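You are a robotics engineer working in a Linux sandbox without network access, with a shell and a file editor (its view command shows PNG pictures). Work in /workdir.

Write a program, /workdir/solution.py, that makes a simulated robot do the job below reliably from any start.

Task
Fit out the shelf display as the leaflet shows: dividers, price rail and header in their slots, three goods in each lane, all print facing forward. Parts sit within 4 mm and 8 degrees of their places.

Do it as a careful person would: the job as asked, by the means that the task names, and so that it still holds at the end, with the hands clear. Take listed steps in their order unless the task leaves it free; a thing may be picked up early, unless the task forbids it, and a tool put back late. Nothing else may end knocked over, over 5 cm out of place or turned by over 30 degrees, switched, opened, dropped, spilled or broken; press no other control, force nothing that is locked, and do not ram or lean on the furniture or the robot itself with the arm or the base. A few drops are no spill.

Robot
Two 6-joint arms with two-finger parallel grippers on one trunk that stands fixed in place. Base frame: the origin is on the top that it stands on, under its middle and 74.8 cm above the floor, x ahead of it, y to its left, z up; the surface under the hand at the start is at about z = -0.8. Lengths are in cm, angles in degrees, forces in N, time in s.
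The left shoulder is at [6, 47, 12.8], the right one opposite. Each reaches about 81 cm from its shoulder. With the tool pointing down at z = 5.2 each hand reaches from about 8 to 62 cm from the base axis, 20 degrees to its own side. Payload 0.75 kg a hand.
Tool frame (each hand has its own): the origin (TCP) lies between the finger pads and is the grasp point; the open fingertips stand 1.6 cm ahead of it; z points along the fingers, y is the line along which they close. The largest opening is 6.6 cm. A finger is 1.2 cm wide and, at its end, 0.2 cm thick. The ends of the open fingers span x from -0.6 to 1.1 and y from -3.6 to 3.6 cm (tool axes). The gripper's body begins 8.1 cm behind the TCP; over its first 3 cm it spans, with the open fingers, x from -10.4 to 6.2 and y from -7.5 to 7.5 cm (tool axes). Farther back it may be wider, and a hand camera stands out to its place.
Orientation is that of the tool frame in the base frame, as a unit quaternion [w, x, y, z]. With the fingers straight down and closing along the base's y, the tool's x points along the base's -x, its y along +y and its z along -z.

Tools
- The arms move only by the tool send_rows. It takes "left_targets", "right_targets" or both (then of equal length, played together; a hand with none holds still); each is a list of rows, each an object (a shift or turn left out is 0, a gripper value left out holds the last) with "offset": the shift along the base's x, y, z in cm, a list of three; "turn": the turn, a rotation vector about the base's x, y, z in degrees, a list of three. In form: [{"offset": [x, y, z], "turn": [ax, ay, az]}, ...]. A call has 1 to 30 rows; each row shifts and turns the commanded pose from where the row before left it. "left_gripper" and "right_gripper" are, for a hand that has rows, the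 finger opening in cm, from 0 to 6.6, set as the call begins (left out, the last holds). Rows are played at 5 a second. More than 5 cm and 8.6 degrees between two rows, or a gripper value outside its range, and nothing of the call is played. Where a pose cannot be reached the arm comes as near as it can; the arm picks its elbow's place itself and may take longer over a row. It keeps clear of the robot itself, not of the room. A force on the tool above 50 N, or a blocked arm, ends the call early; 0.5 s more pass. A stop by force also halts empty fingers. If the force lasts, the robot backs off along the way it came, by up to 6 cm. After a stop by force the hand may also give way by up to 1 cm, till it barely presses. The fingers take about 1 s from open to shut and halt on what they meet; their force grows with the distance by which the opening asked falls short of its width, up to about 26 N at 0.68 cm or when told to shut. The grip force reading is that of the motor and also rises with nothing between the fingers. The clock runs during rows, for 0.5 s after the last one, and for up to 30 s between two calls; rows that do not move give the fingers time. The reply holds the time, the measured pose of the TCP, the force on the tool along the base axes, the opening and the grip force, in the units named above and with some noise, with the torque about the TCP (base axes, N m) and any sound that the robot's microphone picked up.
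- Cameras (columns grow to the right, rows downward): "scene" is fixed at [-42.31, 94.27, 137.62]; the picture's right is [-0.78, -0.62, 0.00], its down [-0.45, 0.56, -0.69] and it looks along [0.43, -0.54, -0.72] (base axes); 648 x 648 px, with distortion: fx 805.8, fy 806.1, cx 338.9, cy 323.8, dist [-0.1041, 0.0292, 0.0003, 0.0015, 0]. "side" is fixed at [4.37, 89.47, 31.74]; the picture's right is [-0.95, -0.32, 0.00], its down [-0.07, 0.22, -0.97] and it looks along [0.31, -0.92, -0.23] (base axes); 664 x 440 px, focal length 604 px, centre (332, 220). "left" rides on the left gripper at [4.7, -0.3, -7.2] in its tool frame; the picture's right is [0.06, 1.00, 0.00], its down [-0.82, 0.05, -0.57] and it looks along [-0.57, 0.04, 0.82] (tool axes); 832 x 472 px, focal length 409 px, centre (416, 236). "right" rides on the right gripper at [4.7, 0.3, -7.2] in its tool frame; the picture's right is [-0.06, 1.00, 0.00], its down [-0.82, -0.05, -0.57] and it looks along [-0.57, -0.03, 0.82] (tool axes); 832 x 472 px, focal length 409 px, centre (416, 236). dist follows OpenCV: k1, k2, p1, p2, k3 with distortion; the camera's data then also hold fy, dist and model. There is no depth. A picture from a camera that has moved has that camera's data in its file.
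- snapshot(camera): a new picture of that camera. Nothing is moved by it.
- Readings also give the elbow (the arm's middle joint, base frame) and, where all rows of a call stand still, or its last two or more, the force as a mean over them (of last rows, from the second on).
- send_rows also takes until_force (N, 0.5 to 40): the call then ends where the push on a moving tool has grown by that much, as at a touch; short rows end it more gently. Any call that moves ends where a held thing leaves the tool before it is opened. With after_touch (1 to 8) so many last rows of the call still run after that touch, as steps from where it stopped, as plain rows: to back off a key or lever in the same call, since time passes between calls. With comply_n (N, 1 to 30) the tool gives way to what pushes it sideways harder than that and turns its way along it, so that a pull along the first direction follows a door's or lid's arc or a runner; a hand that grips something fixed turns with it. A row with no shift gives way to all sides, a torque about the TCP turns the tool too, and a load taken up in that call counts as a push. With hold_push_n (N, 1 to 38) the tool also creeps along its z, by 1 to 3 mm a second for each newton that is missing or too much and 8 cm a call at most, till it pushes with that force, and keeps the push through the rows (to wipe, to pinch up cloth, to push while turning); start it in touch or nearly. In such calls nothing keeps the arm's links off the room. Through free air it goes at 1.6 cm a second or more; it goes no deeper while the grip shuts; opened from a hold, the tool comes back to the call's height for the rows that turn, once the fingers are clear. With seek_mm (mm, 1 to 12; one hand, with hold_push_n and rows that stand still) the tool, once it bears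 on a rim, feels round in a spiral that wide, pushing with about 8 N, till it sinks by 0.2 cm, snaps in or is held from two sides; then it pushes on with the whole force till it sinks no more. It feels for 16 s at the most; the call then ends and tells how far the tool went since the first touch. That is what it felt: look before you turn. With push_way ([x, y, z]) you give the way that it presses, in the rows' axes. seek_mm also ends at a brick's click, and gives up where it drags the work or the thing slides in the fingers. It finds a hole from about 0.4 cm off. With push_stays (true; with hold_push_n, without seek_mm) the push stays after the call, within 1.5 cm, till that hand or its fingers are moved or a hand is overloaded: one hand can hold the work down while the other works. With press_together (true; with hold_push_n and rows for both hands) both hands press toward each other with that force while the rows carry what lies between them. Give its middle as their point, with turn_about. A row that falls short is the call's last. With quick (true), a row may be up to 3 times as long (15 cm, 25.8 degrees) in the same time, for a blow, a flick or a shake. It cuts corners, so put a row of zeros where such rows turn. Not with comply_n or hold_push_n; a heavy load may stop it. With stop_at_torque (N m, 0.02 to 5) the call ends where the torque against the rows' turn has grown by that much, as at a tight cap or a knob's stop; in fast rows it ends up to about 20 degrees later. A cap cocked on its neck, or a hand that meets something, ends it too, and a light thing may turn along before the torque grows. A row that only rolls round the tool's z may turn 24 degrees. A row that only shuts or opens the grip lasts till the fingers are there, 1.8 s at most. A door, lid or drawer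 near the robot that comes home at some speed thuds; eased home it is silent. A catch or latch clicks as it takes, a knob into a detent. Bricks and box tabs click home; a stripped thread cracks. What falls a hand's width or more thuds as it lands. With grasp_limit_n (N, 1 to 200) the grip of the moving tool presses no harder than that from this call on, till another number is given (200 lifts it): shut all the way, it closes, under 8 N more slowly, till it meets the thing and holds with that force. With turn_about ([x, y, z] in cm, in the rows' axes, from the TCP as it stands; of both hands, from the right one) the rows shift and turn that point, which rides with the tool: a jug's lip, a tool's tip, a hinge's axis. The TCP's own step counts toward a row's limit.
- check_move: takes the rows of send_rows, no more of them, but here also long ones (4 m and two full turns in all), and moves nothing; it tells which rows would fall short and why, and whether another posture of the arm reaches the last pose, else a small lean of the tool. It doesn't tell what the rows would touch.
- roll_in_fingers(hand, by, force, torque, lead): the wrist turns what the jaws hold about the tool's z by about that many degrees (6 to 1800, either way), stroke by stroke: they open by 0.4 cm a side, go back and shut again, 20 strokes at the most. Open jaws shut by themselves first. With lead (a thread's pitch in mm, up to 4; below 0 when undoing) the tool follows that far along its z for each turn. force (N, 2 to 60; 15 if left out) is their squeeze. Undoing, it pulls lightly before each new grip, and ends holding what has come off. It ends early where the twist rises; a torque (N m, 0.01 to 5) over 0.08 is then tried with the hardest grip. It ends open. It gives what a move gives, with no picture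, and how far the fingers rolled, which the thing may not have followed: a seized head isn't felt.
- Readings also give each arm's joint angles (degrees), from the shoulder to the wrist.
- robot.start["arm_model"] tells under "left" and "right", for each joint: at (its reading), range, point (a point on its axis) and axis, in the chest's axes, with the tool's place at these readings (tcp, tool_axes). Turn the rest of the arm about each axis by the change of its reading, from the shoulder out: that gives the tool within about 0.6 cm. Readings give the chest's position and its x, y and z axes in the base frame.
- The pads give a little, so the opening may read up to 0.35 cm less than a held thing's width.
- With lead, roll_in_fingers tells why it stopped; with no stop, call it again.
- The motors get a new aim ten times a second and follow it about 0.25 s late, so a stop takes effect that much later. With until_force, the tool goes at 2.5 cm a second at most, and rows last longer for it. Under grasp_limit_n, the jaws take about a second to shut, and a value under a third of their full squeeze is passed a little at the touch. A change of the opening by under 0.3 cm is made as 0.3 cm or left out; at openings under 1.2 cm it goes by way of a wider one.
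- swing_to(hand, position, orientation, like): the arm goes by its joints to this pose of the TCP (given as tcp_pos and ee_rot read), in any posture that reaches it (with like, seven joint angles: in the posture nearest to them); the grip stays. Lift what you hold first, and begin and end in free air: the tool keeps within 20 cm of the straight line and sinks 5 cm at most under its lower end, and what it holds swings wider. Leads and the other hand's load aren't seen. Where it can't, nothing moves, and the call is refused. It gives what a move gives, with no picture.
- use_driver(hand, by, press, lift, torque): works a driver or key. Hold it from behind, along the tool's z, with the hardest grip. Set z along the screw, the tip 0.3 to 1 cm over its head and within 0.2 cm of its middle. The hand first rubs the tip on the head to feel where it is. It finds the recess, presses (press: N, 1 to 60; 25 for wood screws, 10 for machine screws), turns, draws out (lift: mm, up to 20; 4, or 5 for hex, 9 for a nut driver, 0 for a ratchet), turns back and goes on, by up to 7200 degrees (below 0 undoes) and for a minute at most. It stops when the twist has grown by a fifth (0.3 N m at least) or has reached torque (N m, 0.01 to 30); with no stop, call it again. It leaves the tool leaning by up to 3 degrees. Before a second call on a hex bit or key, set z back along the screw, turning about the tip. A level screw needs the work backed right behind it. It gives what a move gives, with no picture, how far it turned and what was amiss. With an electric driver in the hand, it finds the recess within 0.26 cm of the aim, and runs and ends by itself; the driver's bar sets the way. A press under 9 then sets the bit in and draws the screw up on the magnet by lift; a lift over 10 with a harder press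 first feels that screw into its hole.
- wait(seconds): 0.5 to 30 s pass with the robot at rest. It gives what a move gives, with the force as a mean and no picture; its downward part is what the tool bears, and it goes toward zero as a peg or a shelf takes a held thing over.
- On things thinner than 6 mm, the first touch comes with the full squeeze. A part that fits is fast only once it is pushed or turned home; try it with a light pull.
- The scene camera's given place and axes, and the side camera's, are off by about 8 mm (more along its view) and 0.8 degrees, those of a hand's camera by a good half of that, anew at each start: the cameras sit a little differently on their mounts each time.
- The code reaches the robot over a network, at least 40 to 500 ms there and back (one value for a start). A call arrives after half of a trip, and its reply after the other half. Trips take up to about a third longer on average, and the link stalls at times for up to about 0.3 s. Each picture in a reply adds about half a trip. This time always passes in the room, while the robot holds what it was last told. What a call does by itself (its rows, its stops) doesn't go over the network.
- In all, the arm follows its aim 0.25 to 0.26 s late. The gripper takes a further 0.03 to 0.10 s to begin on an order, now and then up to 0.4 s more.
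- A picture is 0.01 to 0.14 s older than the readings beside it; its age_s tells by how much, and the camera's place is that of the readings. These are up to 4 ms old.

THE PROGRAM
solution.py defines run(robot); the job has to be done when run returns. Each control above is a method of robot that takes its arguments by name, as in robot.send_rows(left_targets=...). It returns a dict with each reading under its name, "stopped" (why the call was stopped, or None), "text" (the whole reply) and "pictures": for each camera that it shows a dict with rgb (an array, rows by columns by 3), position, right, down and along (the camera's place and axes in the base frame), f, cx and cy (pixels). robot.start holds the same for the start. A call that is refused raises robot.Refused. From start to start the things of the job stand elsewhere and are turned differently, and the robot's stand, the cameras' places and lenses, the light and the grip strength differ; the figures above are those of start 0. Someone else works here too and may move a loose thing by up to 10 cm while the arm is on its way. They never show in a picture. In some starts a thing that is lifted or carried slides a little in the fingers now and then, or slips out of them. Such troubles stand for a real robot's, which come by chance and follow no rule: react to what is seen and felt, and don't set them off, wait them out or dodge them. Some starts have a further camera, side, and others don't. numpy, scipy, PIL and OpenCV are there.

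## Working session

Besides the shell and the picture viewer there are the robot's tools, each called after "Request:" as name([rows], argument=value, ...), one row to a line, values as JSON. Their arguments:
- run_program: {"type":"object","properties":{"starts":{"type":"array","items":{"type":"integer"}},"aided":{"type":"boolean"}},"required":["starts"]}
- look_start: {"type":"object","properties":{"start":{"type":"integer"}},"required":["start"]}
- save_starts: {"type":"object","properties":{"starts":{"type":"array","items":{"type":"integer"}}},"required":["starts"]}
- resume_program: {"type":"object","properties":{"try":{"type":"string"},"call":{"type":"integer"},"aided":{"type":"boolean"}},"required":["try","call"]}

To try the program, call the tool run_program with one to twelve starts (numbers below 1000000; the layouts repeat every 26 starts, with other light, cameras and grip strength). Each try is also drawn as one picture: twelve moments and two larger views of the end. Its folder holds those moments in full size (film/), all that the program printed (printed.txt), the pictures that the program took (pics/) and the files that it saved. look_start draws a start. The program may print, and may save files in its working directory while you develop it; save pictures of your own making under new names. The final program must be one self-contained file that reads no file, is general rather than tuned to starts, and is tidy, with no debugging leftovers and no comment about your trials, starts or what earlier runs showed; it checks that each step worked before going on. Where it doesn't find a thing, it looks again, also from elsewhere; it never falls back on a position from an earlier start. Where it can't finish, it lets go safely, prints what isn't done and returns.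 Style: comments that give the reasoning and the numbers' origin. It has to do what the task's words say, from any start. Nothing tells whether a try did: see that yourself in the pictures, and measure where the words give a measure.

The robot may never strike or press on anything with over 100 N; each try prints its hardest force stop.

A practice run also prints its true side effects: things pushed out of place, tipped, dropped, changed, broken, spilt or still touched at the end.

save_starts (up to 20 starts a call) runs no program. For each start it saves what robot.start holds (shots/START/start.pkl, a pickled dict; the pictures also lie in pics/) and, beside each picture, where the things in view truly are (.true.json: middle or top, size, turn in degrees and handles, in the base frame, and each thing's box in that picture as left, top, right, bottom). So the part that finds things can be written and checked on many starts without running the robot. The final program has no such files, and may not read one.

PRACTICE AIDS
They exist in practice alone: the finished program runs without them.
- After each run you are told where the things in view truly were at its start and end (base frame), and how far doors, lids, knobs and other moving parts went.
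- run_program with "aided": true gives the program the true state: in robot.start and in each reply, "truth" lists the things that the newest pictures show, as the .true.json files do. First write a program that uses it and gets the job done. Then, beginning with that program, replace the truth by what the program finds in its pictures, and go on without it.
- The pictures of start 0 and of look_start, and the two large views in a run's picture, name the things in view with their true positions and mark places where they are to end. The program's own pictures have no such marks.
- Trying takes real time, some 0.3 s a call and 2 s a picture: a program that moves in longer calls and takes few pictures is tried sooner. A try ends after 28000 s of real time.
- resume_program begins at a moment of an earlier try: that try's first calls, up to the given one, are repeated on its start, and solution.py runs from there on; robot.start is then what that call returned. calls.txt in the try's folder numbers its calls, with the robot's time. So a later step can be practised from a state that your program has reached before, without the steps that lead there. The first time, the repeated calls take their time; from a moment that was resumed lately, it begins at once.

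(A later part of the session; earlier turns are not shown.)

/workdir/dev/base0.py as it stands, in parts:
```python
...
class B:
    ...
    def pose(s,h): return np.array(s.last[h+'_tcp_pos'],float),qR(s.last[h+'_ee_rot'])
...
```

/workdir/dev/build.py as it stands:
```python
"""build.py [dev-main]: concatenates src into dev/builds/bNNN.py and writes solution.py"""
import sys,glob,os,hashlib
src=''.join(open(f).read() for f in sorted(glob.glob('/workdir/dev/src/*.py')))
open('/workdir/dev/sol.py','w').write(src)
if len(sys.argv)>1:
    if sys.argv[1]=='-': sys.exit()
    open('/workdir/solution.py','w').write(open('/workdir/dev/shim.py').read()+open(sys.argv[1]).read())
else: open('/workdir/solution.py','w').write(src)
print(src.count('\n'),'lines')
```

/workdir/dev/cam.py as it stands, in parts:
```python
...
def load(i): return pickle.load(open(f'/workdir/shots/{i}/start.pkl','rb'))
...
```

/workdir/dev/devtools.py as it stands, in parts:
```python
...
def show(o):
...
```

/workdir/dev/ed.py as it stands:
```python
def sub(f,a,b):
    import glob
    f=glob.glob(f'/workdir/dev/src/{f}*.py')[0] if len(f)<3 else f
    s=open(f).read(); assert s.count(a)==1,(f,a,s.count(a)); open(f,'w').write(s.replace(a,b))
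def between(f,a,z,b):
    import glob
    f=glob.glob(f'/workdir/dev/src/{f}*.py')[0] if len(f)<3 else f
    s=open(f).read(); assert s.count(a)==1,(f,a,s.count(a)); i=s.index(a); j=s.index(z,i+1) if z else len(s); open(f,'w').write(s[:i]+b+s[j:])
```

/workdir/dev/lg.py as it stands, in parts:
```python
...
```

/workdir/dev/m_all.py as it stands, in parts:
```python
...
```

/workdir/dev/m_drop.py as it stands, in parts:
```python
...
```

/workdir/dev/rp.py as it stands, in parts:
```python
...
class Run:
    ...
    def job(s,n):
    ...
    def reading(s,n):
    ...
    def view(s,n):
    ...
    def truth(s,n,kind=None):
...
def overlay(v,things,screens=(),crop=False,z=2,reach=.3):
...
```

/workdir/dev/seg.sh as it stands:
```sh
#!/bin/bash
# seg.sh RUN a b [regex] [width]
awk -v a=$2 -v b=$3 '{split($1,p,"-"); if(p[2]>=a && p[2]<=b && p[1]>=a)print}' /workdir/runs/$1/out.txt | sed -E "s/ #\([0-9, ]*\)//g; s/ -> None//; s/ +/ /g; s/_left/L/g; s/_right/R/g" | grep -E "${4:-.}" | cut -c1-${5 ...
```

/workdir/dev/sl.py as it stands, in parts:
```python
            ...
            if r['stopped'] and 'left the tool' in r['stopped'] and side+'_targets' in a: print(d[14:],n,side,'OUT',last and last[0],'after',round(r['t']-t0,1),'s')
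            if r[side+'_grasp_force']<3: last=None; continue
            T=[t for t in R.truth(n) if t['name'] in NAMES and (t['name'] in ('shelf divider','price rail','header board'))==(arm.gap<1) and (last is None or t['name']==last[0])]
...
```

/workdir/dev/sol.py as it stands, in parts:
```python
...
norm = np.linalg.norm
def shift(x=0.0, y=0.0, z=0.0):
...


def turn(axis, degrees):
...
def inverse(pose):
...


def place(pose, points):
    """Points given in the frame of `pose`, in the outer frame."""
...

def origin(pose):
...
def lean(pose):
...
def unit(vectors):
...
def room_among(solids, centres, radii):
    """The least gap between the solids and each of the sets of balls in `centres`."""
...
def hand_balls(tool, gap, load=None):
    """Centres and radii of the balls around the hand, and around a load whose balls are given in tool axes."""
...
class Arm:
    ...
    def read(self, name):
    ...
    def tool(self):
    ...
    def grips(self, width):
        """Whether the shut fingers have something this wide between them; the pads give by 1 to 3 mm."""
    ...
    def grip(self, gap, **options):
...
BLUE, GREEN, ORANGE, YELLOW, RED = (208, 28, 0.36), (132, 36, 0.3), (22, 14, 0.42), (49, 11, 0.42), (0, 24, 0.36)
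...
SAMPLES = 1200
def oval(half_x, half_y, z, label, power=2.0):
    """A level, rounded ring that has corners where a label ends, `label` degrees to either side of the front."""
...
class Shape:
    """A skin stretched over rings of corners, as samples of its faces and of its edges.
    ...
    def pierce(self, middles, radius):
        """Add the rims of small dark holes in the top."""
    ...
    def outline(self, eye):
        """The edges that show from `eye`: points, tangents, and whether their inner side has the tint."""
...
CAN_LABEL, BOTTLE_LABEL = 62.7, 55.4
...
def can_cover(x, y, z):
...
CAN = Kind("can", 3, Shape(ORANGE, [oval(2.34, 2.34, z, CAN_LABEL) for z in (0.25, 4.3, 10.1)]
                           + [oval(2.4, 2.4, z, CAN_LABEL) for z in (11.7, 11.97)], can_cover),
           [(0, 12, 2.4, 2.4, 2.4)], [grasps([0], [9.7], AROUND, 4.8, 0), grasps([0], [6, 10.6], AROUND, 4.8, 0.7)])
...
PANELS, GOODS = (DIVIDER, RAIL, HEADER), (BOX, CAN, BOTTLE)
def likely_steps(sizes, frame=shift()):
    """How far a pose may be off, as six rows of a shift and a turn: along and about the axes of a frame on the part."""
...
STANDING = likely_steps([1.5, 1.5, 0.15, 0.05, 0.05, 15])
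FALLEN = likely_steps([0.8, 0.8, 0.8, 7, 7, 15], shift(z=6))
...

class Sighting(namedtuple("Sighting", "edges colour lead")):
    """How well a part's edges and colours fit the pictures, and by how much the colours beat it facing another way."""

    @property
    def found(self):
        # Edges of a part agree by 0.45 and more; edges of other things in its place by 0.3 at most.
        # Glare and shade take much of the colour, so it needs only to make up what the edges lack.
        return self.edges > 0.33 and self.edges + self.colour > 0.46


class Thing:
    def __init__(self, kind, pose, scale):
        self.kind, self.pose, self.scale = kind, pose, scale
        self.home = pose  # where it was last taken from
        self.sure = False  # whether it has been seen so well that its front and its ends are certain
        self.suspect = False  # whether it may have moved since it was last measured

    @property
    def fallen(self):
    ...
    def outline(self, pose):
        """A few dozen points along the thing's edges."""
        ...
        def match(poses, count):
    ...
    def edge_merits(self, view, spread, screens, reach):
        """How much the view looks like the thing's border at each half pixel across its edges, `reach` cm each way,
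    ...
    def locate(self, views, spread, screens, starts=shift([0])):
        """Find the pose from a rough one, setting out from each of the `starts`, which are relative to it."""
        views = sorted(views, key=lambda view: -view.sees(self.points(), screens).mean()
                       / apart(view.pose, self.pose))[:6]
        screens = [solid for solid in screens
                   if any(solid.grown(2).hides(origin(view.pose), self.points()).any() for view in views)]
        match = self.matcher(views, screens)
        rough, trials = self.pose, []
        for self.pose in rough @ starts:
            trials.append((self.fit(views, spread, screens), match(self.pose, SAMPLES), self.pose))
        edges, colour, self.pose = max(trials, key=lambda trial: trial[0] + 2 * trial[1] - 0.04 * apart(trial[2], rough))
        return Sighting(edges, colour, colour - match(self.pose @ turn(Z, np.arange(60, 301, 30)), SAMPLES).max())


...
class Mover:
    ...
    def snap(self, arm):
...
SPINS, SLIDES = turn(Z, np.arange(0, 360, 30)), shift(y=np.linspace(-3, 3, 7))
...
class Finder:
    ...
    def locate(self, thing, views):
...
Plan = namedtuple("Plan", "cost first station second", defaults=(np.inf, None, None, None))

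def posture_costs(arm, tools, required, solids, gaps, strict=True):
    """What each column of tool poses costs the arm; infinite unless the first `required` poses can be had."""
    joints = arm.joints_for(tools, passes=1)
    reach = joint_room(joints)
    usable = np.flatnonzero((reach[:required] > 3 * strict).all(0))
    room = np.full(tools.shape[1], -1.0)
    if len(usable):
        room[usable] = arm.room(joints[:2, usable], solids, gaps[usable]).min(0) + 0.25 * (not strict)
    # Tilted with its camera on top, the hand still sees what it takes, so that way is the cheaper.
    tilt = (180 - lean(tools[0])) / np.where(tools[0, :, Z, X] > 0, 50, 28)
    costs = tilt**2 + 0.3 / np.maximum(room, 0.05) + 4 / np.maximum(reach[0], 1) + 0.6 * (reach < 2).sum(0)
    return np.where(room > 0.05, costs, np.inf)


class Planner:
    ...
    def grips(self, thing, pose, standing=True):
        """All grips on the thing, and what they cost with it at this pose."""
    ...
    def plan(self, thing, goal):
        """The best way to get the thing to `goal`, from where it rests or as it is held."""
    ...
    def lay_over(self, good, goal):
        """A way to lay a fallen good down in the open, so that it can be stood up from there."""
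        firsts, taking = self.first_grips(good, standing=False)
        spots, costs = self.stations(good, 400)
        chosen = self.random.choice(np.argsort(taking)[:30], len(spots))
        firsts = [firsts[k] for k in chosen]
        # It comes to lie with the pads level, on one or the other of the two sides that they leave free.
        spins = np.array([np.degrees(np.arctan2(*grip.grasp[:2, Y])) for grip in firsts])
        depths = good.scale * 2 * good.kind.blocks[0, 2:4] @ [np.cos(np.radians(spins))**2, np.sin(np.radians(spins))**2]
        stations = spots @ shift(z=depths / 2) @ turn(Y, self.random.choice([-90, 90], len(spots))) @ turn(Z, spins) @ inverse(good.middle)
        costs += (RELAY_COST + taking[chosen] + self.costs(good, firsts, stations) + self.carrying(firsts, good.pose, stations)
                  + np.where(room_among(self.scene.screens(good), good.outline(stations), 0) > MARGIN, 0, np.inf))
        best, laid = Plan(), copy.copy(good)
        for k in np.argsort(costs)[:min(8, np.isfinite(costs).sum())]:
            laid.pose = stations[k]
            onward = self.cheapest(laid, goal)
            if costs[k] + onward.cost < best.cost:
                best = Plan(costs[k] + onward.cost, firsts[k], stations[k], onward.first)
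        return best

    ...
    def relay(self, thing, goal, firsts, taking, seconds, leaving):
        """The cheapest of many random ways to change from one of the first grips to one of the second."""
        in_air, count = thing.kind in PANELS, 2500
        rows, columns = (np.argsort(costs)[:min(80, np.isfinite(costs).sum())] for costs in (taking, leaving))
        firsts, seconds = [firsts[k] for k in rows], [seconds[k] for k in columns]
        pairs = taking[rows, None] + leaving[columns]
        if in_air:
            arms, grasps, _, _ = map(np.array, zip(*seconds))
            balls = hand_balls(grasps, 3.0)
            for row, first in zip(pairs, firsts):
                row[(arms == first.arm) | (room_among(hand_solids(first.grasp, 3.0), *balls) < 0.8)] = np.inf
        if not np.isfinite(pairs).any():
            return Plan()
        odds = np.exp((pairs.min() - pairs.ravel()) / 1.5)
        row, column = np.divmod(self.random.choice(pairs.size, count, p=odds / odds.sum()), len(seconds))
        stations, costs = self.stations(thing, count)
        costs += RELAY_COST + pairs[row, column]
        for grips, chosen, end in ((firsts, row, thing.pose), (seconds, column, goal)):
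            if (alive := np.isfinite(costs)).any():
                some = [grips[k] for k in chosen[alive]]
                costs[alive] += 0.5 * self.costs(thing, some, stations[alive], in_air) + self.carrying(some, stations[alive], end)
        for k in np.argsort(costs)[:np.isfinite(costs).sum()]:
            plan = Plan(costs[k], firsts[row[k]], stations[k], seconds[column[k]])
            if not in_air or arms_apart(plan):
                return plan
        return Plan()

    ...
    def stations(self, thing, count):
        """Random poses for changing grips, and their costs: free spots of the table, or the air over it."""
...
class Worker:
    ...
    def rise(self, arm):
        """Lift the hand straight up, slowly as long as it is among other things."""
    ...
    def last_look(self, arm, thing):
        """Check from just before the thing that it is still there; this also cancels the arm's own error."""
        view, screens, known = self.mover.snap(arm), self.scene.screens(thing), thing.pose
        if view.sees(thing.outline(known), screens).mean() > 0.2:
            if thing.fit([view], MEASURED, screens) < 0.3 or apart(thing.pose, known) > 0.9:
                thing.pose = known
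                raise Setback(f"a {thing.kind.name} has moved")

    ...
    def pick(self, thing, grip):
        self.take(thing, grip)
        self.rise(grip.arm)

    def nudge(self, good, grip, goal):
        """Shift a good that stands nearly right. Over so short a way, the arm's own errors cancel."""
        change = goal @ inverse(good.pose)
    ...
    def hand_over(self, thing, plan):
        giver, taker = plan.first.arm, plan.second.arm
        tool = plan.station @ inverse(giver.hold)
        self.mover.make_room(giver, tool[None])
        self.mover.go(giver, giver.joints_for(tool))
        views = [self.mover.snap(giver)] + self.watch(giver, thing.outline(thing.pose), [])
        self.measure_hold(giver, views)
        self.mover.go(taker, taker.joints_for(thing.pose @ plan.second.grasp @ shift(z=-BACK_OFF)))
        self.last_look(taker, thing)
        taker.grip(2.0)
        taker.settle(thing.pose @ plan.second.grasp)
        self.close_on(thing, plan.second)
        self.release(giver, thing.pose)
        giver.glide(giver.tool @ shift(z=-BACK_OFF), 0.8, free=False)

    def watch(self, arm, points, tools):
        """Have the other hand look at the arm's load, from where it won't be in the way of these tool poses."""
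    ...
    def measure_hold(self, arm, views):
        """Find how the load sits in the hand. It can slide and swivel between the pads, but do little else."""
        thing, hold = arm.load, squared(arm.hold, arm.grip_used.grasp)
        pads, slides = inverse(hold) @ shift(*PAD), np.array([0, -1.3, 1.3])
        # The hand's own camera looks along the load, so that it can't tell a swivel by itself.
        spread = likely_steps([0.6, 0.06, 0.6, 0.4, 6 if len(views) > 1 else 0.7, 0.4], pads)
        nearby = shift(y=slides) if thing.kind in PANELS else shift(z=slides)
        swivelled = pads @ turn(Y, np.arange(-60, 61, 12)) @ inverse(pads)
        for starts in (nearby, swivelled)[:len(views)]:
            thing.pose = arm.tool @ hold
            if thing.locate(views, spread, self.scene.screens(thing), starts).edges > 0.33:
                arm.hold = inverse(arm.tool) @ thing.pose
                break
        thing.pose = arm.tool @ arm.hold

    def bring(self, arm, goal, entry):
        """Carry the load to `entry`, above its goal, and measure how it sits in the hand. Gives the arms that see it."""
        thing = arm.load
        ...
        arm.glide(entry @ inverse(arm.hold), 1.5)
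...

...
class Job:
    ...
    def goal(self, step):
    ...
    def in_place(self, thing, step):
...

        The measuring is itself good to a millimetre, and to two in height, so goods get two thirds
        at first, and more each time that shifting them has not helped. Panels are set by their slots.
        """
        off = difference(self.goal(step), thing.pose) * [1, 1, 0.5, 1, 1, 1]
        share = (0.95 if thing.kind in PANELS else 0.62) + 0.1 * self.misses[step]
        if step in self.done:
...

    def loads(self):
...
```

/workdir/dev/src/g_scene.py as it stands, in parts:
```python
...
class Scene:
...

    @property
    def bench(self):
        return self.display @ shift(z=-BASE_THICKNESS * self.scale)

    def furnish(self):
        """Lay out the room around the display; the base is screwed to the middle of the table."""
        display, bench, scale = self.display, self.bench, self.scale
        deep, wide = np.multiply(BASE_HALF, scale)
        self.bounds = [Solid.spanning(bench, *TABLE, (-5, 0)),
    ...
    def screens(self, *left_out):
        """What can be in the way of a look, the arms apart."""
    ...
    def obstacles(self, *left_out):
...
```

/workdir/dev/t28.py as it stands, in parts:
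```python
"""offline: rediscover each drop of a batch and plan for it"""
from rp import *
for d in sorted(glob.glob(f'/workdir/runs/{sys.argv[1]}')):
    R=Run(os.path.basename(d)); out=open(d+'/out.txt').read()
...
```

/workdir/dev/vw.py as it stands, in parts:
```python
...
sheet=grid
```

```bash
cd /workdir/dev; cat > t29.py <<'E'
from rp import *
loc=Finder.locate
def l(f,t,v):
    a=show(t.pose@t.middle); r=loc(f,t,v); print('   ',a,show(r),show(t.pose@t.middle),room_among(f.scene.obstacles(),t.outline(t.pose),0).round(1)); return r
Finder.locate=l
exec(open('t28.py').read().replace('from rp import *',''))
if os.environ.get('G'):
    s.things=[t for t in s.things if t is u or t.kind in PANELS]
    for standing in (True,False):
        G,c=j.planner.grips(u,u.pose,standing); print(np.isfinite(c).sum(),[(G[k].arm.side,show(G[k].grasp),c[k].round(1)) for k in np.argsort(c)[:2]])
    print(show(j.planner.plan(u,j.goal(st))),show(inverse(s.display)@u.pose))
    g=[g for g in G if abs((u.pose@g.grasp)[Z,Y])<.15 and lean(u.pose@g.grasp)>170 and g.arm.side=='right']
    for x in g: print(show(x.grasp),x.width,sorted((room_among([o],*hand_balls(u.pose@x.grasp,x.width+.8)).round(2).item(),str(o.half)) for o in s.obstacles(u))[:2])
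E
python3 t29.py 026_start10 739; G=1 python3 t29.py 026_start14 544;  G=1 python3 t29.py 026_start11 552
```

```text
    <30.31 -14.89 5.22 h33.8 l11.6> [0.175,0.147,0.004] <30.36 -15.15 5.07 h-33.7 l14.2> 0.0
    <30.94 -16.28 4.93 h54.5 l178.1> [0.266,0.261,0.042] <30.79 -16.10 5.53 h76.5 l179.8> 0.6
    <30.60 -15.79 5.46 h-82.5 l5.2> [0.234,0.265,0.032] <30.80 -16.17 5.36 h-20.4 l0.0> 0.2
    <30.97 -16.22 5.07 h6.7 l177.4> [0.273,0.260,0.047] <30.82 -16.11 5.44 h146.6 l179.8> 0.5
    <30.78 -17.60 9.04 h-108.9 l5.3> [0.223,0.143,-0.011] <31.26 -16.81 5.63 h-97.4 l8.2> 0.3
    <30.77 -16.42 4.82 h5.6 l177.6> [0.268,0.262,0.023] <30.78 -16.13 5.37 h0.5 l179.9> 0.4
    <31.40 -17.67 9.18 h-91.2 l3.1> [0.102,0.009,-0.067] <31.69 -17.43 9.22 h-120.3 l0.0> 3.0
    <30.89 -16.72 4.92 h23.6 l174.9> [0.270,0.264,0.040] <30.80 -16.12 5.56 h76.1 l179.5> 0.6
026_start10 739 can MISSING [31.1, -16.2, 5.3]
    <38.82 0.33 4.03 h107.7 l91.9> [0.728,0.618,0.097] <39.05 -0.09 4.01 h92.0 l86.5> 0.3
    <38.24 0.54 4.79 h64.9 l75.4> [0.727,0.617,0.090] <39.06 -0.07 4.00 h93.0 l86.5> 0.3
026_start14 544 bottle err [ 0.48 -0.06  0.09] lean 86 86 plan inf False None 4s 0.1s
2 [('right', '<-0.37 1.15 12.21 h120.0 l100.0>', np.float64(14.1)), ('right', '<-0.37 1.35 12.23 h120.0 l100.0>', np.float64(14.6))]
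2 [('right', '<-0.37 1.15 12.21 h120.0 l100.0>', np.float64(14.1)), ('right', '<-0.37 1.35 12.23 h120.0 l100.0>', np.float64(14.6))]
[22.190,[right,<-0.37 1.15 12.21 h120.0 l100.0>,2.630,4.000],<41.58 -35.70 -0.55 h-15.3 l0.0>,[right,<-0.65 0.00 7.78 h180.0 l150.0>,4.863,0.000]] <-3.87 6.43 2.62 h90.9 l86.5>
<0.00 0.70 6.99 h90.0 l90.0> 4.466019052713457 [(-0.11, '[0.15 7.64 3.03]'), (-0.02, '[0.15 7.64 3.03]')]
<0.00 0.75 7.12 h90.0 l100.0> 4.466019052713457 [(-0.11, '[0.15 7.64 3.03]'), (-0.02, '[0.15 7.64 3.03]')]
<-0.00 0.63 7.81 h-90.0 l100.0> 4.466019052713457 [(-0.11, '[0.15 7.64 3.03]'), (-0.02, '[0.15 7.64 3.03]')]
<-0.00 0.70 7.69 h-90.0 l90.0> 4.466019052713457 [(-0.11, '[0.15 7.64 3.03]'), (-0.02, '[0.15 7.64 3.03]')]
<0.00 0.70 12.06 h90.0 l90.0> 2.6299889977090354 [(0.05, '[0.15 7.64 3.03]'), (0.21, '[0.15 7.64 3.03]')]
<0.00 0.75 12.18 h90.0 l100.0> 2.6299889977090354 [(0.06, '[0.15 7.64 3.03]'), (0.22, '[0.15 7.64 3.03]')]
<0.00 0.63 12.87 h-90.0 l100.0> 2.6299889977090354 [(0.07, '[0.15 7.64 3.03]'), (0.18, '[ 8.1  22.7  16.27]')]
<0.00 0.70 12.76 h-90.0 l90.0> 2.6299889977090354 [(0.05, '[0.15 7.64 3.03]'), (0.21, '[0.15 7.64 3.03]')]
<0.00 1.20 7.03 h90.0 l90.0> 4.466019052713457 [(-0.11, '[0.15 7.64 3.03]'), (-0.02, '[0.15 7.64 3.03]')]
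<0.00 1.25 7.15 h90.0 l100.0> 4.466019052713457 [(-0.11, '[0.15 7.64 3.03]'), (-0.02, '[0.15 7.64 3.03]')]
<0.00 1.13 7.84 h-90.0 l100.0> 4.466019052713457 [(-0.11, '[0.15 7.64 3.03]'), (-0.02, '[0.15 7.64 3.03]')]
<0.00 1.20 7.73 h-90.0 l90.0> 4.466019052713457 [(-0.11, '[0.15 7.64 3.03]'), (-0.01, '[0.15 7.64 3.03]')]
<0.00 1.20 12.09 h90.0 l90.0> 2.6299889977090354 [(0.31, '[0.15 7.64 3.03]'), (0.4, '[0.15 7.64 3.03]')]
<0.00 1.25 12.21 h90.0 l100.0> 2.6299889977090354 [(0.4, '[0.15 7.64 3.03]'), (0.55, '[0.15 7.64 3.03]')]
<0.00 1.13 12.90 h-90.0 l100.0> 2.6299889977090354 [(0.4, '[0.15 7.64 3.03]'), (0.41, '[ 8.1  22.7  16.27]')]
<0.00 1.20 12.79 h-90.0 l90.0> 2.6299889977090354 [(0.31, '[0.15 7.64 3.03]'), (0.39, '[0.15 7.64 3.03]')]
<0.01 1.40 7.04 h90.0 l90.0> 4.466019052713457 [(-0.11, '[0.15 7.64 3.03]'), (-0.01, '[0.15 7.64 3.03]')]
<0.01 1.45 7.16 h90.0 l100.0> 4.466019052713457 [(-0.11, '[0.15 7.64 3.03]'), (-0.02, '[0.15 7.64 3.03]')]
<0.01 1.33 7.85 h-90.0 l100.0> 4.466019052713457 [(-0.11, '[0.15 7.64 3.03]'), (-0.01, '[0.15 7.64 3.03]')]
<0.01 1.40 7.74 h-90.0 l90.0> 4.466019052713457 [(-0.11, '[0.15 7.64 3.03]'), (-0.01, '[0.15 7.64 3.03]')]
<0.01 1.40 12.10 h90.0 l90.0> 2.6299889977090354 [(0.4, '[0.15 7.64 3.03]'), (0.55, '[0.15 7.64 3.03]')]
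<0.01 1.45 12.23 h90.0 l100.0> 2.6299889977090354 [(0.4, '[0.15 7.64 3.03]'), (0.55, '[0.15 7.64 3.03]')]
<0.01 1.33 12.92 h-90.0 l100.0> 2.6299889977090354 [(0.4, '[0.15 7.64 3.03]'), (0.51, '[ 8.1  22.7  16.27]')]
<0.01 1.40 12.80 h-90.0 l90.0> 2.6299889977090354 [(0.4, '[0.15 7.64 3.03]'), (0.55, '[0.15 7.64 3.03]')]
    <12.85 -5.71 5.49 h-40.1 l11.0> [0.221,0.612,-0.002] <13.16 -5.47 4.14 h8.5 l11.7> -1.7
    <12.56 -5.31 3.60 h136.8 l72.4> [0.630,0.680,0.014] <10.44 -5.36 2.06 h9.4 l90.7> 0.1
026_start11 552 bottle err [-0.1  -0.15 -0.06] lean 91 90 plan inf False None 5s 0.2s
0 [('left', '<0.78 0.00 7.51 h0.0 l120.0>', np.float64(inf)), ('right', '<0.78 0.00 7.51 h0.0 l120.0>', np.float64(inf))]
0 [('left', '<0.70 0.00 7.11 h0.0 l90.0>', np.float64(inf)), ('right', '<0.70 0.00 7.11 h0.0 l90.0>', np.float64(inf))]
[inf,None,None,None] <-17.06 -4.12 0.76 h-2.7 l90.7>
<0.70 0.00 7.11 h0.0 l90.0> 4.942709006375331 [(-0.36, '[5.5 5.5 6. ]'), (-0.13, '[16.5  6.  39. ]')]
<0.70 -0.00 7.81 h180.0 l90.0> 4.942709006375331 [(-2.08, '[16.5  6.  39. ]'), (-1.24, '[5.5 5.5 6. ]')]
<0.70 0.00 12.26 h0.0 l90.0> 2.673097727937679 [(-3.14, '[5.5 5.5 6. ]'), (-2.32, '[16.5  6.  39. ]')]
<0.70 -0.00 12.96 h180.0 l90.0> 2.673097727937679 [(-3.12, '[5.5 5.5 6. ]'), (-2.77, '[16.5  6.  39. ]')]
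<1.20 -0.01 7.11 h0.0 l90.0> 4.942709006375331 [(-0.36, '[5.5 5.5 6. ]'), (-0.35, '[16.5  6.  39. ]')]
<1.20 -0.01 7.81 h180.0 l90.0> 4.942709006375331 [(-2.08, '[16.5  6.  39. ]'), (-1.24, '[5.5 5.5 6. ]')]
<1.20 -0.01 12.25 h0.0 l90.0> 2.673097727937679 [(-3.14, '[5.5 5.5 6. ]'), (-2.32, '[16.5  6.  39. ]')]
<1.20 -0.01 12.95 h180.0 l90.0> 2.673097727937679 [(-3.12, '[5.5 5.5 6. ]'), (-2.77, '[16.5  6.  39. ]')]
<1.40 -0.01 7.11 h0.0 l90.0> 4.942709006375331 [(-0.4, '[16.5  6.  39. ]'), (-0.36, '[5.5 5.5 6. ]')]
<1.40 -0.01 7.81 h180.0 l90.0> 4.942709006375331 [(-2.08, '[16.5  6.  39. ]'), (-1.23, '[5.5 5.5 6. ]')]
<1.40 -0.01 12.25 h0.0 l90.0> 2.673097727937679 [(-3.14, '[5.5 5.5 6. ]'), (-2.32, '[16.5  6.  39. ]')]
<1.40 -0.01 12.95 h180.0 l90.0> 2.673097727937679 [(-3.12, '[5.5 5.5 6. ]'), (-2.77, '[16.5  6.  39. ]')]
```

```bash
cd /workdir/dev; cat > t30.py <<'E'
from rp import *
R=Run('026_start10'); j=R.job(739); s=j.scene; th=j.loads()[0]
V=[R.view(m) for m in (748,750,752,754)]
th.pose=shift(30.8,-16.12,5.44)@turn(X,180)@inverse(th.middle)
print(th.locate(V,STANDING,s.screens(th),SPINS))
for v in V:
    m=th.edge_merits(v,STANDING,s.screens(th),.4)
    if m: print(len(m[0]),m[0][:,m[0].shape[1]//2].mean(),m[0].max(1).mean())
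sheet([overlay(v,[th],s.screens(th),crop=True,z=3) for v in V],'a',4,1)
E
python3 t30.py
```

```text
Sighting(edges=np.float64(0.28468050498747416), colour=np.float64(0.25662202149192154), lead=np.float64(0.02219992168668286))
170 0.3421555134646741 0.4584819625753739
202 0.280704781829084 0.3783791261598303
155 0.22784762709312553 0.3018955736098078
154 0.26257936423980316 0.3270372314701755
```

View /workdir/view/a.png

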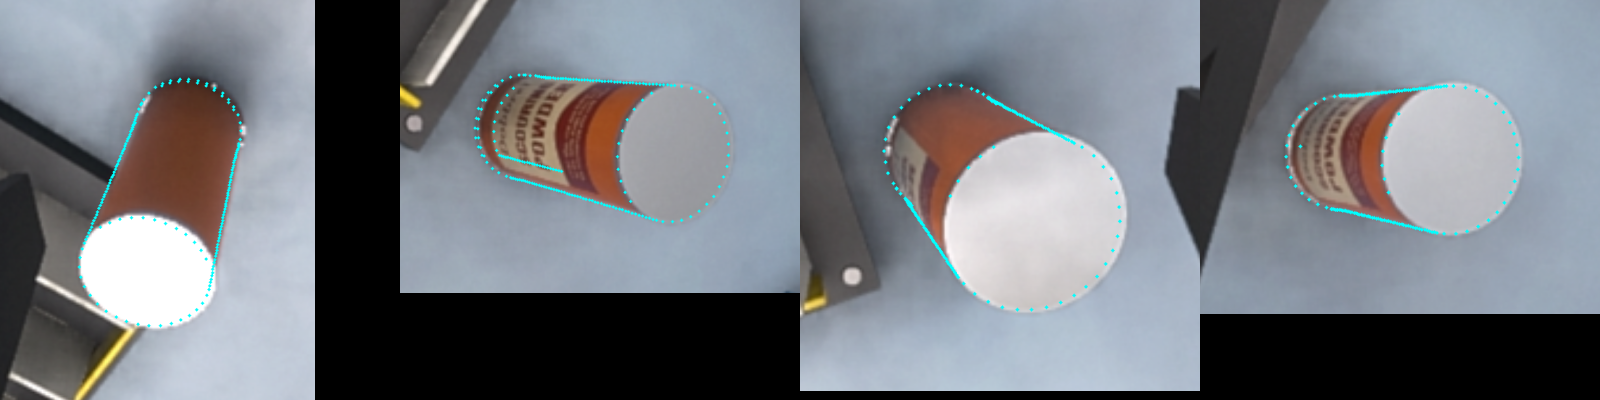

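```bash
cd /workdir/dev; cat > e5.py <<'E'
from ed import *
between('f',"class Sighting(","class Thing:",'''# How well a part's edges and colours fit the pictures, by how much the colours beat it facing another way, and the verdict.
Sighting = namedtuple("Sighting", "edges colour lead found")


''')
sub('f','''    @property
    def middle(self):''','''    @property
    def least_agreement(self):
        # A part's edges agree by 0.45 and more, those of other things in its place by 0.3 at most.
        # With its lit top turned away, a good lacks its clearest edges.
        return 0.33 if lean(self.pose) < 60 else 0.24

    @property
    def middle(self):''')
sub('f','''        return Sighting(edges, colour, colour - match(self.pose @ turn(Z, np.arange(60, 301, 30)), SAMPLES).max())
''','''        lead = colour - match(self.pose @ turn(Z, np.arange(60, 301, 30)), SAMPLES).max()
        # Glare and shade take much of the colour, so it needs only to make up what the edges lack.
        return Sighting(edges, colour, lead, edges > self.least_agreement and edges + colour > 0.46)
''')
sub('k',"screens) < 0.3 or apart","screens) < 0.9 * thing.least_agreement or apart")
sub('k',"starts).edges > 0.33:","starts).edges > thing.least_agreement:")
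sub('k',"np.arange(-60, 61, 12)","np.arange(-84, 85, 12)")
sub('j',"""        spots, costs = self.stations(good, 400)
        chosen = self.random.choice(np.argsort(taking)[:30], len(spots))
""","""        if not np.isfinite(taking).any():
            return Plan()
        spots, costs = self.stations(good, 400)
        chosen = self.random.choice(cheapest_first(taking)[:30], len(spots))
""")
sub('j',"np.argsort(costs)[:min(8, np.isfinite(costs).sum())]","cheapest_first(costs)[:8]")
sub('j',"rows, columns = (np.argsort(costs)[:min(80, np.isfinite(costs).sum())] for costs in (taking, leaving))","rows, columns = cheapest_first(taking)[:80], cheapest_first(leaving)[:80]")
sub('j',"np.argsort(costs)[:np.isfinite(costs).sum()]","cheapest_first(costs)")
sub('j',"def posture_costs(",'''def cheapest_first(costs):
    return np.argsort(costs)[:np.isfinite(costs).sum()]


def posture_costs(''')
sub('k','''        self.rise(grip.arm)
''','''        self.rise(grip.arm)
        if thing.fallen:  # taken off its middle, it may swing down
            self.check_hold(grip.arm)
''')
sub('k','''        views = [self.mover.snap(giver)] + self.watch(giver, thing.outline(thing.pose), [])
        self.measure_hold(giver, views)
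''','''        self.check_hold(giver)
''')
sub('k','''    def bring(self''','''    def check_hold(self, arm):
        self.measure_hold(arm, [self.mover.snap(arm)] + self.watch(arm, arm.load.outline(arm.load.pose), []))

    def bring(self''')
E
PYTHONPATH=. python3 e5.py; python3 build.py m_drop.py; python3 t28.py 026_start10 739;  python3 t28.py 026_start14 544; ./seg.sh 026_start13 1125 1156 "fit can|locate can|plan" 150 | awk '!s[$0]++' | cut -c1-150| head -8; ./seg.sh 026_start13 690 713 "plan|!!" 130 | head -3;  python3 lg.py 026_start13 707 713 | cut -c1-110; ./seg.sh 026_start13 950 972 "plan|!!" 130 | tail -5|head -2; python3 lg.py 026_start13 967 972 | cut -c1-110; for r in ../runs/026_*; do echo -n "$(grep -c "watch .*-> \[\]" $r/out.txt)/$(grep -c " watch " $r/out.txt) nudges $(grep -c " nudge " $r/out.txt); "; done; grep -h "^OFF box" ../runs/026_start1[03]/out.txt
```

```text
2199 lines
026_start10 739 can err [-0.31  0.1   0.3 ] lean 180 180 plan inf False None 4s 0.3s
026_start14 544 bottle err [ 0.48 -0.06  0.09] lean 86 86 plan inf False None 4s 0.1s
1126-1126 locate can<7.97 -20.04 -0.80 h-119.7 l0.0> [1122R,1126R] [35] -> [0.481,0.447,0.095] <7.99 -20.01 -0.75 h-117.2 l0.0> (0.5s)
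1126-1126 locate can<33.63 -1.03 0.64 h2.8 l0.0> [1122R,1126R] [35] -> [0.304,0.182,0.019] <33.64 -0.89 0.64 h2.8 l0.0> 
1133-1133 locate can<33.63 -1.03 0.64 h2.8 l0.0> [1130R,1133R] [35] -> [0.408,0.151,0.046] <33.67 -1.05 0.74 h3.3 l0.0> 
1133-1133 plan can<7.99 -20.01 -0.75 h-117.2 l0.0> <28.74 -1.19 0.63 h2.8 l0.0> -> [4.033,[right,<-0.40 -0.23 10.02 h-150.0 l170.0>,4.648,0.000],None,
1137-1137 fit can<7.99 -20.01 -0.75 h-117.2 l0.0> [1137R] [35] -> 0.281 <7.83 -19.97 -0.74 h-117.4 l0.0> 
1146-1146 locate can<7.99 -20.01 -0.75 h-117.2 l0.0> [1142R,1146R] [35] -> [0.400,0.457,0.043] <7.91 -19.97 -0.81 h-118.5 l0.0> 
1146-1146 plan can<7.91 -19.97 -0.81 h-118.5 l0.0> <28.74 -1.19 0.63 h2.8 l0.0> -> [4.475,[right,<-0.47 0.00 10.02 h180.0 l170.0>,4.648,0.000],None,No
1152-1152 fit can<7.91 -19.97 -0.81 h-118.5 l0.0> [1152R] [35] -> 0.267 <7.84 -19.95 -0.81 h-118.5 l0.0> 
 693-693 plan box<44.44 -47.80 15.69 h147.4 l0.3> <34.01 -7.33 0.63 h2.8 l0.0> -> [1.121,[right,<-0.39 0.00 7.60 h180.0 l169.9>,5.
 693-693 plan box<44.44 -47.80 15.69 h147.4 l0.3> <34.01 -7.33 0.63 h2.8 l0.0> -> [1.121,[right,<-0.39 0.00 7.60 h180.0 l169.9>,5.
 709-713 put right <34.01 -7.33 1.03 h2.8 l0.0> -> !! Setback('something holds the right hand up') 
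707 right 7 d [-0.15 -0.33 -3.82] -> <33.21 -7.47 8.73 h-176.7 l170.3> F [1.3, 0.2, -0.6] gap 4.86 6.7 t 1602.
708 snapshot {'camera': 'left'}
709 snapshot {'camera': 'right'}
710 right 9 d [-0.61  0.46  0.27] -> <33.02 -7.43 8.15 h-176.6 l162.4> F [2.8, 4.4, 0.4] gap 4.86 6.4 t 1605.8
711 right 5 d [ 0.08 -0.06 -1.21] -> <33.10 -7.39 8.13 h-175.9 l162.3> F [0.6, -1.3, 5.0] gap 4.86 6.8 t 1607.
712 right 5 d [-0.18  0.05 -0.2 ] -> <33.10 -7.39 8.13 h-175.9 l162.3> F [1.4, -0.4, 5.2] gap 4.86 6.8 t 1609.
713 right 5 d [-0.07  0.03 -0.16] -> <33.18 -7.41 8.05 h-176.6 l161.9> F [2.3, -0.2, 6.7] gap 4.86 6.4 t 1610.
 961-961 plan can<29.97 -28.50 14.69 h136.0 l0.6> <33.70 -0.95 0.63 h2.8 l0.0> -> [2.111,[right,<0.20 0.11 10.12 h30.0 l169.8>,4.6
 971-972 put right <33.40 -0.96 4.13 h2.8 l0.0> -> !! Setback('something holds the right hand up') 
967 left 5 d [ 1.51 -0.7  -2.54] -> <18.52 4.41 25.54 h-35.1 l147.3> F [0.0, -0.4, 1.9] gap 6.6 0.0 t 2266.0  
968 snapshot {'camera': 'left'}
969 snapshot {'camera': 'right'}
970 right 7 d [ 1.73  0.67 -2.26] -> <33.08 -0.84 16.34 h34.2 l170.8> F [-4.0, -5.6, -6.1] gap 4.63 10.1 t 226
971 right 5 d [ 0.   -0.26  1.35] -> <33.26 -0.65 16.38 h37.1 l170.0> F [2.4, 5.5, -3.7] gap 4.63 10.3 t 2270.
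972 right 7 d [ 0.4  -0.06 -4.22] -> <33.43 -0.43 14.96 h44.9 l169.3> F [-1.4, 1.2, 7.1] gap 4.71 12.4 t 2272.
0/20 nudges 1; 0/11 nudges 0; 0/21 nudges 2; 0/21 nudges 1; 0/21 nudges 2; 0/18 nudges 0; 0/22 nudges 3; 0/19 nudges 3; OFF box [-0.01  0.1   0.01  0.   -0.    0.04]
OFF box [ 0.03  0.13 -0.03  0.   -0.    0.19]
OFF box [-0.04  0.23 -0.05 -0.   -0.    2.26]
OFF box [ 0.14  0.04 -0.06  0.   -0.01  1.16]
OFF box [ 0.07 -0.08 -0.05  0.   -0.    0.44]
OFF box [ 0.15  0.06 -0.02  0.   -0.   -0.34]
```

```bash
cd /workdir/dev; cat > t31.py <<'E'
from rp import *
ch=Planner.cheapest; co=Planner.costs
def c(p,t,g):
    r=ch(p,t,g); print('  cheapest',show(t.pose),round(r.cost,1)); return r
def c2(p,t,G,poses,*a,**k):
    r=co(p,t,G,poses,*a,**k); print('     costs',sys._getframe(1).f_code.co_name,len(r),np.isfinite(r).sum()); return r
Planner.cheapest=c; Planner.costs=c2
exec(open('t28.py').read().replace('from rp import *',''))
E
python3 t31.py 026_start10 739 | head -12; python3 t31.py 026_start14 544 | head -14
```

```text
     costs grips 2304 0
     costs grips 2304 90
  cheapest <30.78 -16.08 11.31 h76.5 l179.8> inf
     costs grips 5472 891
     costs lay_over 400 0
026_start10 739 can err [-0.31  0.1   0.3 ] lean 180 180 plan inf False None 5s 0.3s
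     costs grips 2952 0
     costs grips 2952 633
  cheapest <33.25 -0.25 3.65 h92.0 l86.5> inf
     costs grips 3192 0
026_start14 544 bottle err [ 0.48 -0.06  0.09] lean 86 86 plan inf False None 4s 0.1s
```

```bash
cd /workdir/dev; cat > t32.py <<'E'
"""offline: measure_hold on goods vs truth"""
from rp import *
E=[]
for d in sorted(glob.glob(f'/workdir/runs/{sys.argv[1]}')):
    R=Run(os.path.basename(d)); out=open(d+'/out.txt').read(); lastck=None
    for n,side,vs in re.findall(r'^ *\d+-(\d+) +measure_hold (\w+) \[(.*?)\]',out,re.M):
        n=int(n); ck=max(c for c in R.cks if c<=n)
        if ck!=lastck: j=R.job(n); k=0
        lastck=ck; arm=[a for a in j.scene.arms if a.side==side][0]; th=arm.load; k+=1
        if th is None or th.kind not in GOODS: continue
        N=[int(x[:x.index('_')]) for x in vs.split(',')]; V=[R.view(m) for m in N]
        h0=arm.hold; j.worker.measure_hold(arm,V); c=place(th.pose,[[0,0,th.kind.height*th.scale/2]])[0]
        T=min([t for m in N for t in R.truth(m,th.kind.name)],key=lambda t:norm(c-t['centre']))
        e=lean(th.pose)-T['tilt']; E.append(e)
        if abs(e)>2.2: print(d[14:],n,k,th.kind.name,len(V),'lean',lean(th.pose).round(1),'prior',lean(arm.tool@h0).round(1),'true',T['tilt'],c-T['centre'],flush=True)
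print(len(E),np.std(E))
E
export OPENBLAS_NUM_THREADS=1; python3 t32.py '026*' > o1 & python3 t32.py '025*'; wait; cat o1
cat > e6.py <<'E'
from ed import *
sub('j',"""self.stations(good, 400)
        chosen = self.random.choice(cheapest_first(taking)[:30], len(spots))""","""self.stations(good, 2000)
        chosen = self.random.choice(cheapest_first(taking), len(spots))""")
between('k',"        # The hand's own camera looks along","        thing.pose = arm.tool @ arm.hold\n",'''        nearby = shift(y=slides) if thing.kind in PANELS else shift(z=slides)
        # A swivel has to fit clearly better than none. The hand's own camera looks along the load and can't tell it alone.
        guesses = [(1.2, nearby), (6, nearby), (6, pads @ turn(Y, np.arange(-84, 85, 12)) @ inverse(pads))]
        needed = thing.least_agreement
        for swivel, starts in guesses if len(views) > 1 else guesses[:1]:
            thing.pose = arm.tool @ hold
            spread = likely_steps([0.6, 0.06, 0.6, 0.4, swivel, 0.4], pads)
            edges = thing.locate(views, spread, self.scene.screens(thing), starts).edges
            if edges > needed:
                arm.hold, needed = inverse(arm.tool) @ thing.pose, edges + 0.08
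''')
sub('l',"else 0.62) + 0.1","else 0.5) + 0.1")
sub('l',"so goods get two thirds","so goods get half")
E
PYTHONPATH=. python3 e6.py; python3 build.py m_drop.py; python3 t28.py 026_start10 739;  python3 t32.py '026*' > o1 & python3 t32.py '025*'; wait; cat o1
```

```text
025_start1 416 1 box 1 lean 2.6 prior 0.3 true 0 [-0.29  0.13 -0.16]
025_start1 422 2 box 1 lean 0.3 prior 0.4 true 3 [-0.28  0.06 -0.19]
025_start23 642 1 box 1 lean 0.6 prior 0.3 true 6 [-0.03 -0.17 -0.3 ]
025_start23 646 2 box 1 lean 0.2 prior 0.8 true 7 [-0.18 -0.3  -0.53]
025_start4 610 2 box 2 lean 5.4 prior 0.2 true 0 [ 0.66 -0.32 -0.01]
025_start5 758 1 box 1 lean 0.1 prior 0.2 true 5 [-0.28 -0.35 -0.22]
025_start5 765 2 box 1 lean 0.4 prior 0.4 true 5 [-0.21 -0.33 -0.26]
160 1.1653487216749134
026_start10 426 1 bottle 2 lean 1.6 prior 0.2 true 13 [-0.64  0.17  0.34]
026_start10 431 2 bottle 2 lean 6.8 prior 1.1 true 13 [-0.56  0.1  -0.12]
026_start10 707 1 can 2 lean 0.5 prior 0.2 true 180 [-0.31  0.04 -0.06]
026_start10 714 2 can 2 lean 0.6 prior 0.6 true 179 [-0.25  0.05 -0.05]
026_start10 1228 1 can 2 lean 0.1 prior 0.1 true 180 [-0.33  0.03 -0.03]
026_start10 1235 2 can 2 lean 0.4 prior 0.6 true 180 [-0.33  0.01  0.03]
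026_start13 709 2 box 2 lean 8.2 prior 0.3 true 0 [-0.01  0.38  0.61]
026_start13 980 1 can 2 lean 0.2 prior 0.2 true 6 [-0.21 -0.05 -0.23]
026_start13 988 2 can 2 lean 0.2 prior 0.2 true 6 [-0.17  0.03 -0.22]
026_start3 765 2 box 2 lean 11.0 prior 0.2 true 70 [-1.2   0.28 -3.58]
026_start9 610 2 box 2 lean 6.4 prior 0.3 true 0 [-0.54  0.07 -0.31]
162 28.190766997588618
2200 lines
026_start10 739 can err [-0.31  0.1   0.3 ] lean 180 180 plan 17.4 90 <-0.05 0.01 1.54 h165.0 l30.0> 5s 4.5s
025_start1 293 1 box 1 lean 2.2 prior 0.3 true 0 [-0.17  0.11 -0.07]
025_start1 416 1 box 1 lean 2.7 prior 0.3 true 0 [-0.29  0.15 -0.17]
025_start1 422 2 box 1 lean 0.3 prior 0.3 true 3 [-0.28  0.06 -0.19]
025_start23 642 1 box 1 lean 0.6 prior 0.3 true 6 [-0.03 -0.15 -0.28]
025_start23 646 2 box 1 lean 0.4 prior 0.7 true 7 [-0.12 -0.28 -0.43]
025_start5 524 2 box 1 lean 5.1 prior 0.1 true 0 [-0.3  -0.39 -0.25]
025_start5 554 2 box 1 lean 5.9 prior 0.2 true 0 [-0.34 -0.36 -0.28]
025_start5 577 1 box 1 lean 3.5 prior 0.5 true 1 [-0.03 -0.37 -0.1 ]
025_start5 730 2 box 1 lean 4.8 prior 0.1 true 0 [-0.3  -0.36 -0.23]
025_start5 758 1 box 1 lean 0.2 prior 0.2 true 5 [-0.3  -0.35 -0.24]
025_start5 765 2 box 1 lean 0.4 prior 0.5 true 5 [-0.22 -0.34 -0.25]
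160 1.3160549802519157
026_start10 707 1 can 2 lean 0.4 prior 0.2 true 180 [-0.3   0.04 -0.08]
026_start10 714 2 can 2 lean 0.7 prior 0.7 true 179 [-0.24  0.05 -0.04]
026_start10 1228 1 can 2 lean 0.1 prior 0.1 true 180 [-0.33  0.02 -0.05]
026_start10 1235 2 can 2 lean 0.2 prior 0.5 true 180 [-0.32  0.01  0.04]
026_start13 980 1 can 2 lean 0.2 prior 0.2 true 6 [-0.21 -0.05 -0.23]
026_start13 988 2 can 2 lean 0.2 prior 0.2 true 6 [-0.17  0.03 -0.22]
026_start7 848 1 box 2 lean 1.5 prior 0.7 true 4 [ 0.65 -0.36 -0.13]
162 27.837596760609898
```

```bash
cd /workdir/dev; cat > t33.py <<'E'
"""offline: can flips at inspections"""
from rp import *
import collections
out_={}
def variant(k):
    low={0:[(2.34,.25)],1:[(2.38,.1)],2:[(2.4,.03),(2.38,.27)]}[k]
    S=Shape(ORANGE,[oval(r,r,z,CAN_LABEL) for r,z in low+[(2.34,4.3),(2.34,10.1),(2.4,11.7),(2.4,11.97)]],lambda x,y,z:can_cover(x,y,z+(.15 if k==1 else -.01 if k==2 else 0)*(z<1)))
    S.pierce(origin(turn(Z, np.arange(30, 360, 60)) @ shift(0.9, 0, 11.97)), 0.15); return S
def outline(self, eye):
    points, tangents, own, other = np.split(self.edges, [3, 6, 10], 1)
    sight = unit(eye - points)
    facing, beyond = (own[:, :3] * sight).sum(1), (other[:, :3] * sight).sum(1)
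    shows = (facing > 0) & (beyond <= 0) & ((other[:,Z]>-.9)|(own[:,3]>.4)|(own[:,Z]>.9))
    shows |= (facing > 0.15) & (beyond > 0.15) & (np.abs(own[:, Z]) > 0.9) & (np.abs(other[:, Z]) < 0.1)
    shows |= (facing > 0.25) & (beyond > 0.25) & (own[:, 3] > 0.9) & (other[:, 3] < 0.3)
    return points[shows], tangents[shows], own[shows, 3] > 0.4
Shape.outline=outline
CAN.shape=variant(int(sys.argv[1])); D=collections.defaultdict(list)
for d in sorted(glob.glob(f'/workdir/runs/026*')):
    R=Run(os.path.basename(d)); out=open(d+'/out.txt').read(); seen=collections.Counter()
    for n,vs,p in re.findall(r'^ *\d+-(\d+) +locate can<.*?> \[(\w+,\w+)\] .*<(\S+ \S+ \S+) h',out,re.M):
        n=int(n); c=[c for c in R.cks if c>=n]
        if not c or seen[n]: continue
        seen[n]=1; N=[int(x[:x.index('_')]) for x in vs.split(',')]; p=np.array(p.split(),float)
        if max(R.reading(n)[s+'_grasp_force'] for s in('left','right'))>3 or not R.truth(n,'can'): continue
        T=min(R.truth(n,'can'),key=lambda t:abs(norm(p-t['centre'])-6)+norm((p-t['centre'])[:2])*(t['tilt']<5))
        j=R.job(n); s=j.scene; cls='lying' if 20<T['tilt']<160 else 'down' if T['tilt']>90 else 'up'
        if cls=='up' and T['centre'][2]-origin(s.bench)[2]>6.8*s.scale: continue
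        seen[cls]+=1
        if seen[cls]>(6 if cls=='down' else 3): continue
        V=[R.view(m) for m in N]; s.things=[t for t in s.things if not(t.kind is CAN and norm(place(t.pose,[[0,0,6]])[0][:2]-T['centre'][:2])<4)]
        ax=unit(T['centre']-p) if cls=='lying' else np.array([0,0,1.]); u=unit(np.cross(ax,[.3,.5,.8])); P=shift(*T['centre']); P[:3,:3]=np.c_[u,np.cross(ax,u),ax]
        th=Thing(CAN,P@shift(z=-6*s.scale),s.scale); r=[]
        for th.pose in th.pose@th.flips:
            x=th.locate(V,FALLEN if cls=='lying' else STANDING,s.screens(),SPINS); r.append((x.edges,x.colour))
        D[cls].append('%.2f:%+.2f/%+.2f'%(max(r[0][0],r[1][0]),r[0][0]-r[1][0],2*(r[0][1]-r[1][1]))+(f'({d[23:]},{n})' if cls=='lying' else ''))
for k,v in D.items(): print(k,' '.join(v))
E
export OPENBLAS_NUM_THREADS=1; python3 t33.py 0 > o1 & python3 t33.py 2; wait; echo; cat o1
```

```text
up 0.57:+0.09/-0.04 0.49:+0.03/+0.02 0.49:+0.03/+0.03 0.68:+0.05/+0.03 0.55:-0.03/+0.01 0.59:+0.06/+0.05 0.48:+0.06/+0.01 0.39:+0.03/-0.03 0.36:+0.07/+0.04 0.72:+0.01/+0.03 0.65:+0.06/-0.00 0.64:+0.05/-0.03 0.53:+0.06/+0.00 0.58:+0.09/+0.04 0.53:+0.01/+0.10 0.46:+0.03/-0.02 0.58:+0.07/+0.08 0.57:+0.06/-0.00 0.44:+0.02/+0.07 0.61:-0.04/+0.01 0.53:+0.03/+0.03 0.50:+0.07/+0.04 0.61:+0.07/+0.06 0.63:+0.08/+0.05
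lying 0.60:-0.02/-0.11(10,688) 0.63:+0.11/+0.17(15,431) 0.55:+0.07/+0.18(3,584) 0.59:+0.15/+0.11(3,592) 0.55:-0.06/+0.13(3,597) 0.68:+0.11/+0.07(9,447) 0.65:+0.05/+0.06(9,469) 0.58:+0.05/+0.03(9,474)
down 0.47:-0.11/-0.07 0.49:-0.09/-0.05 0.40:-0.08/-0.03 0.39:-0.08/-0.03 0.35:-0.02/+0.01 0.42:-0.11/-0.06

up 0.59:+0.10/+0.06 0.50:+0.03/+0.07 0.48:+0.04/+0.06 0.68:+0.11/+0.03 0.52:+0.01/-0.04 0.60:+0.10/+0.08 0.51:+0.09/+0.05 0.41:+0.03/+0.01 0.36:+0.10/+0.09 0.72:+0.04/+0.04 0.67:+0.13/+0.01 0.63:+0.09/+0.04 0.52:+0.09/+0.06 0.57:+0.21/+0.01 0.53:+0.00/+0.07 0.46:+0.05/+0.06 0.59:+0.12/+0.09 0.57:+0.10/+0.03 0.44:+0.03/+0.04 0.60:-0.02/-0.03 0.54:+0.05/+0.06 0.49:+0.10/+0.09 0.61:+0.11/+0.09 0.63:+0.11/+0.07
lying 0.61:-0.01/-0.14(10,688) 0.65:+0.12/+0.19(15,431) 0.54:+0.11/+0.23(3,584) 0.49:-0.09/-0.01(3,592) 0.51:-0.01/+0.08(3,597) 0.66:+0.08/+0.08(9,447) 0.64:+0.03/+0.12(9,469) 0.60:+0.06/+0.06(9,474)
down 0.44:-0.09/-0.10 0.45:-0.06/+0.02 0.37:-0.05/-0.06 0.36:-0.06/-0.03 0.35:-0.02/+0.08 0.38:-0.06/-0.11
```

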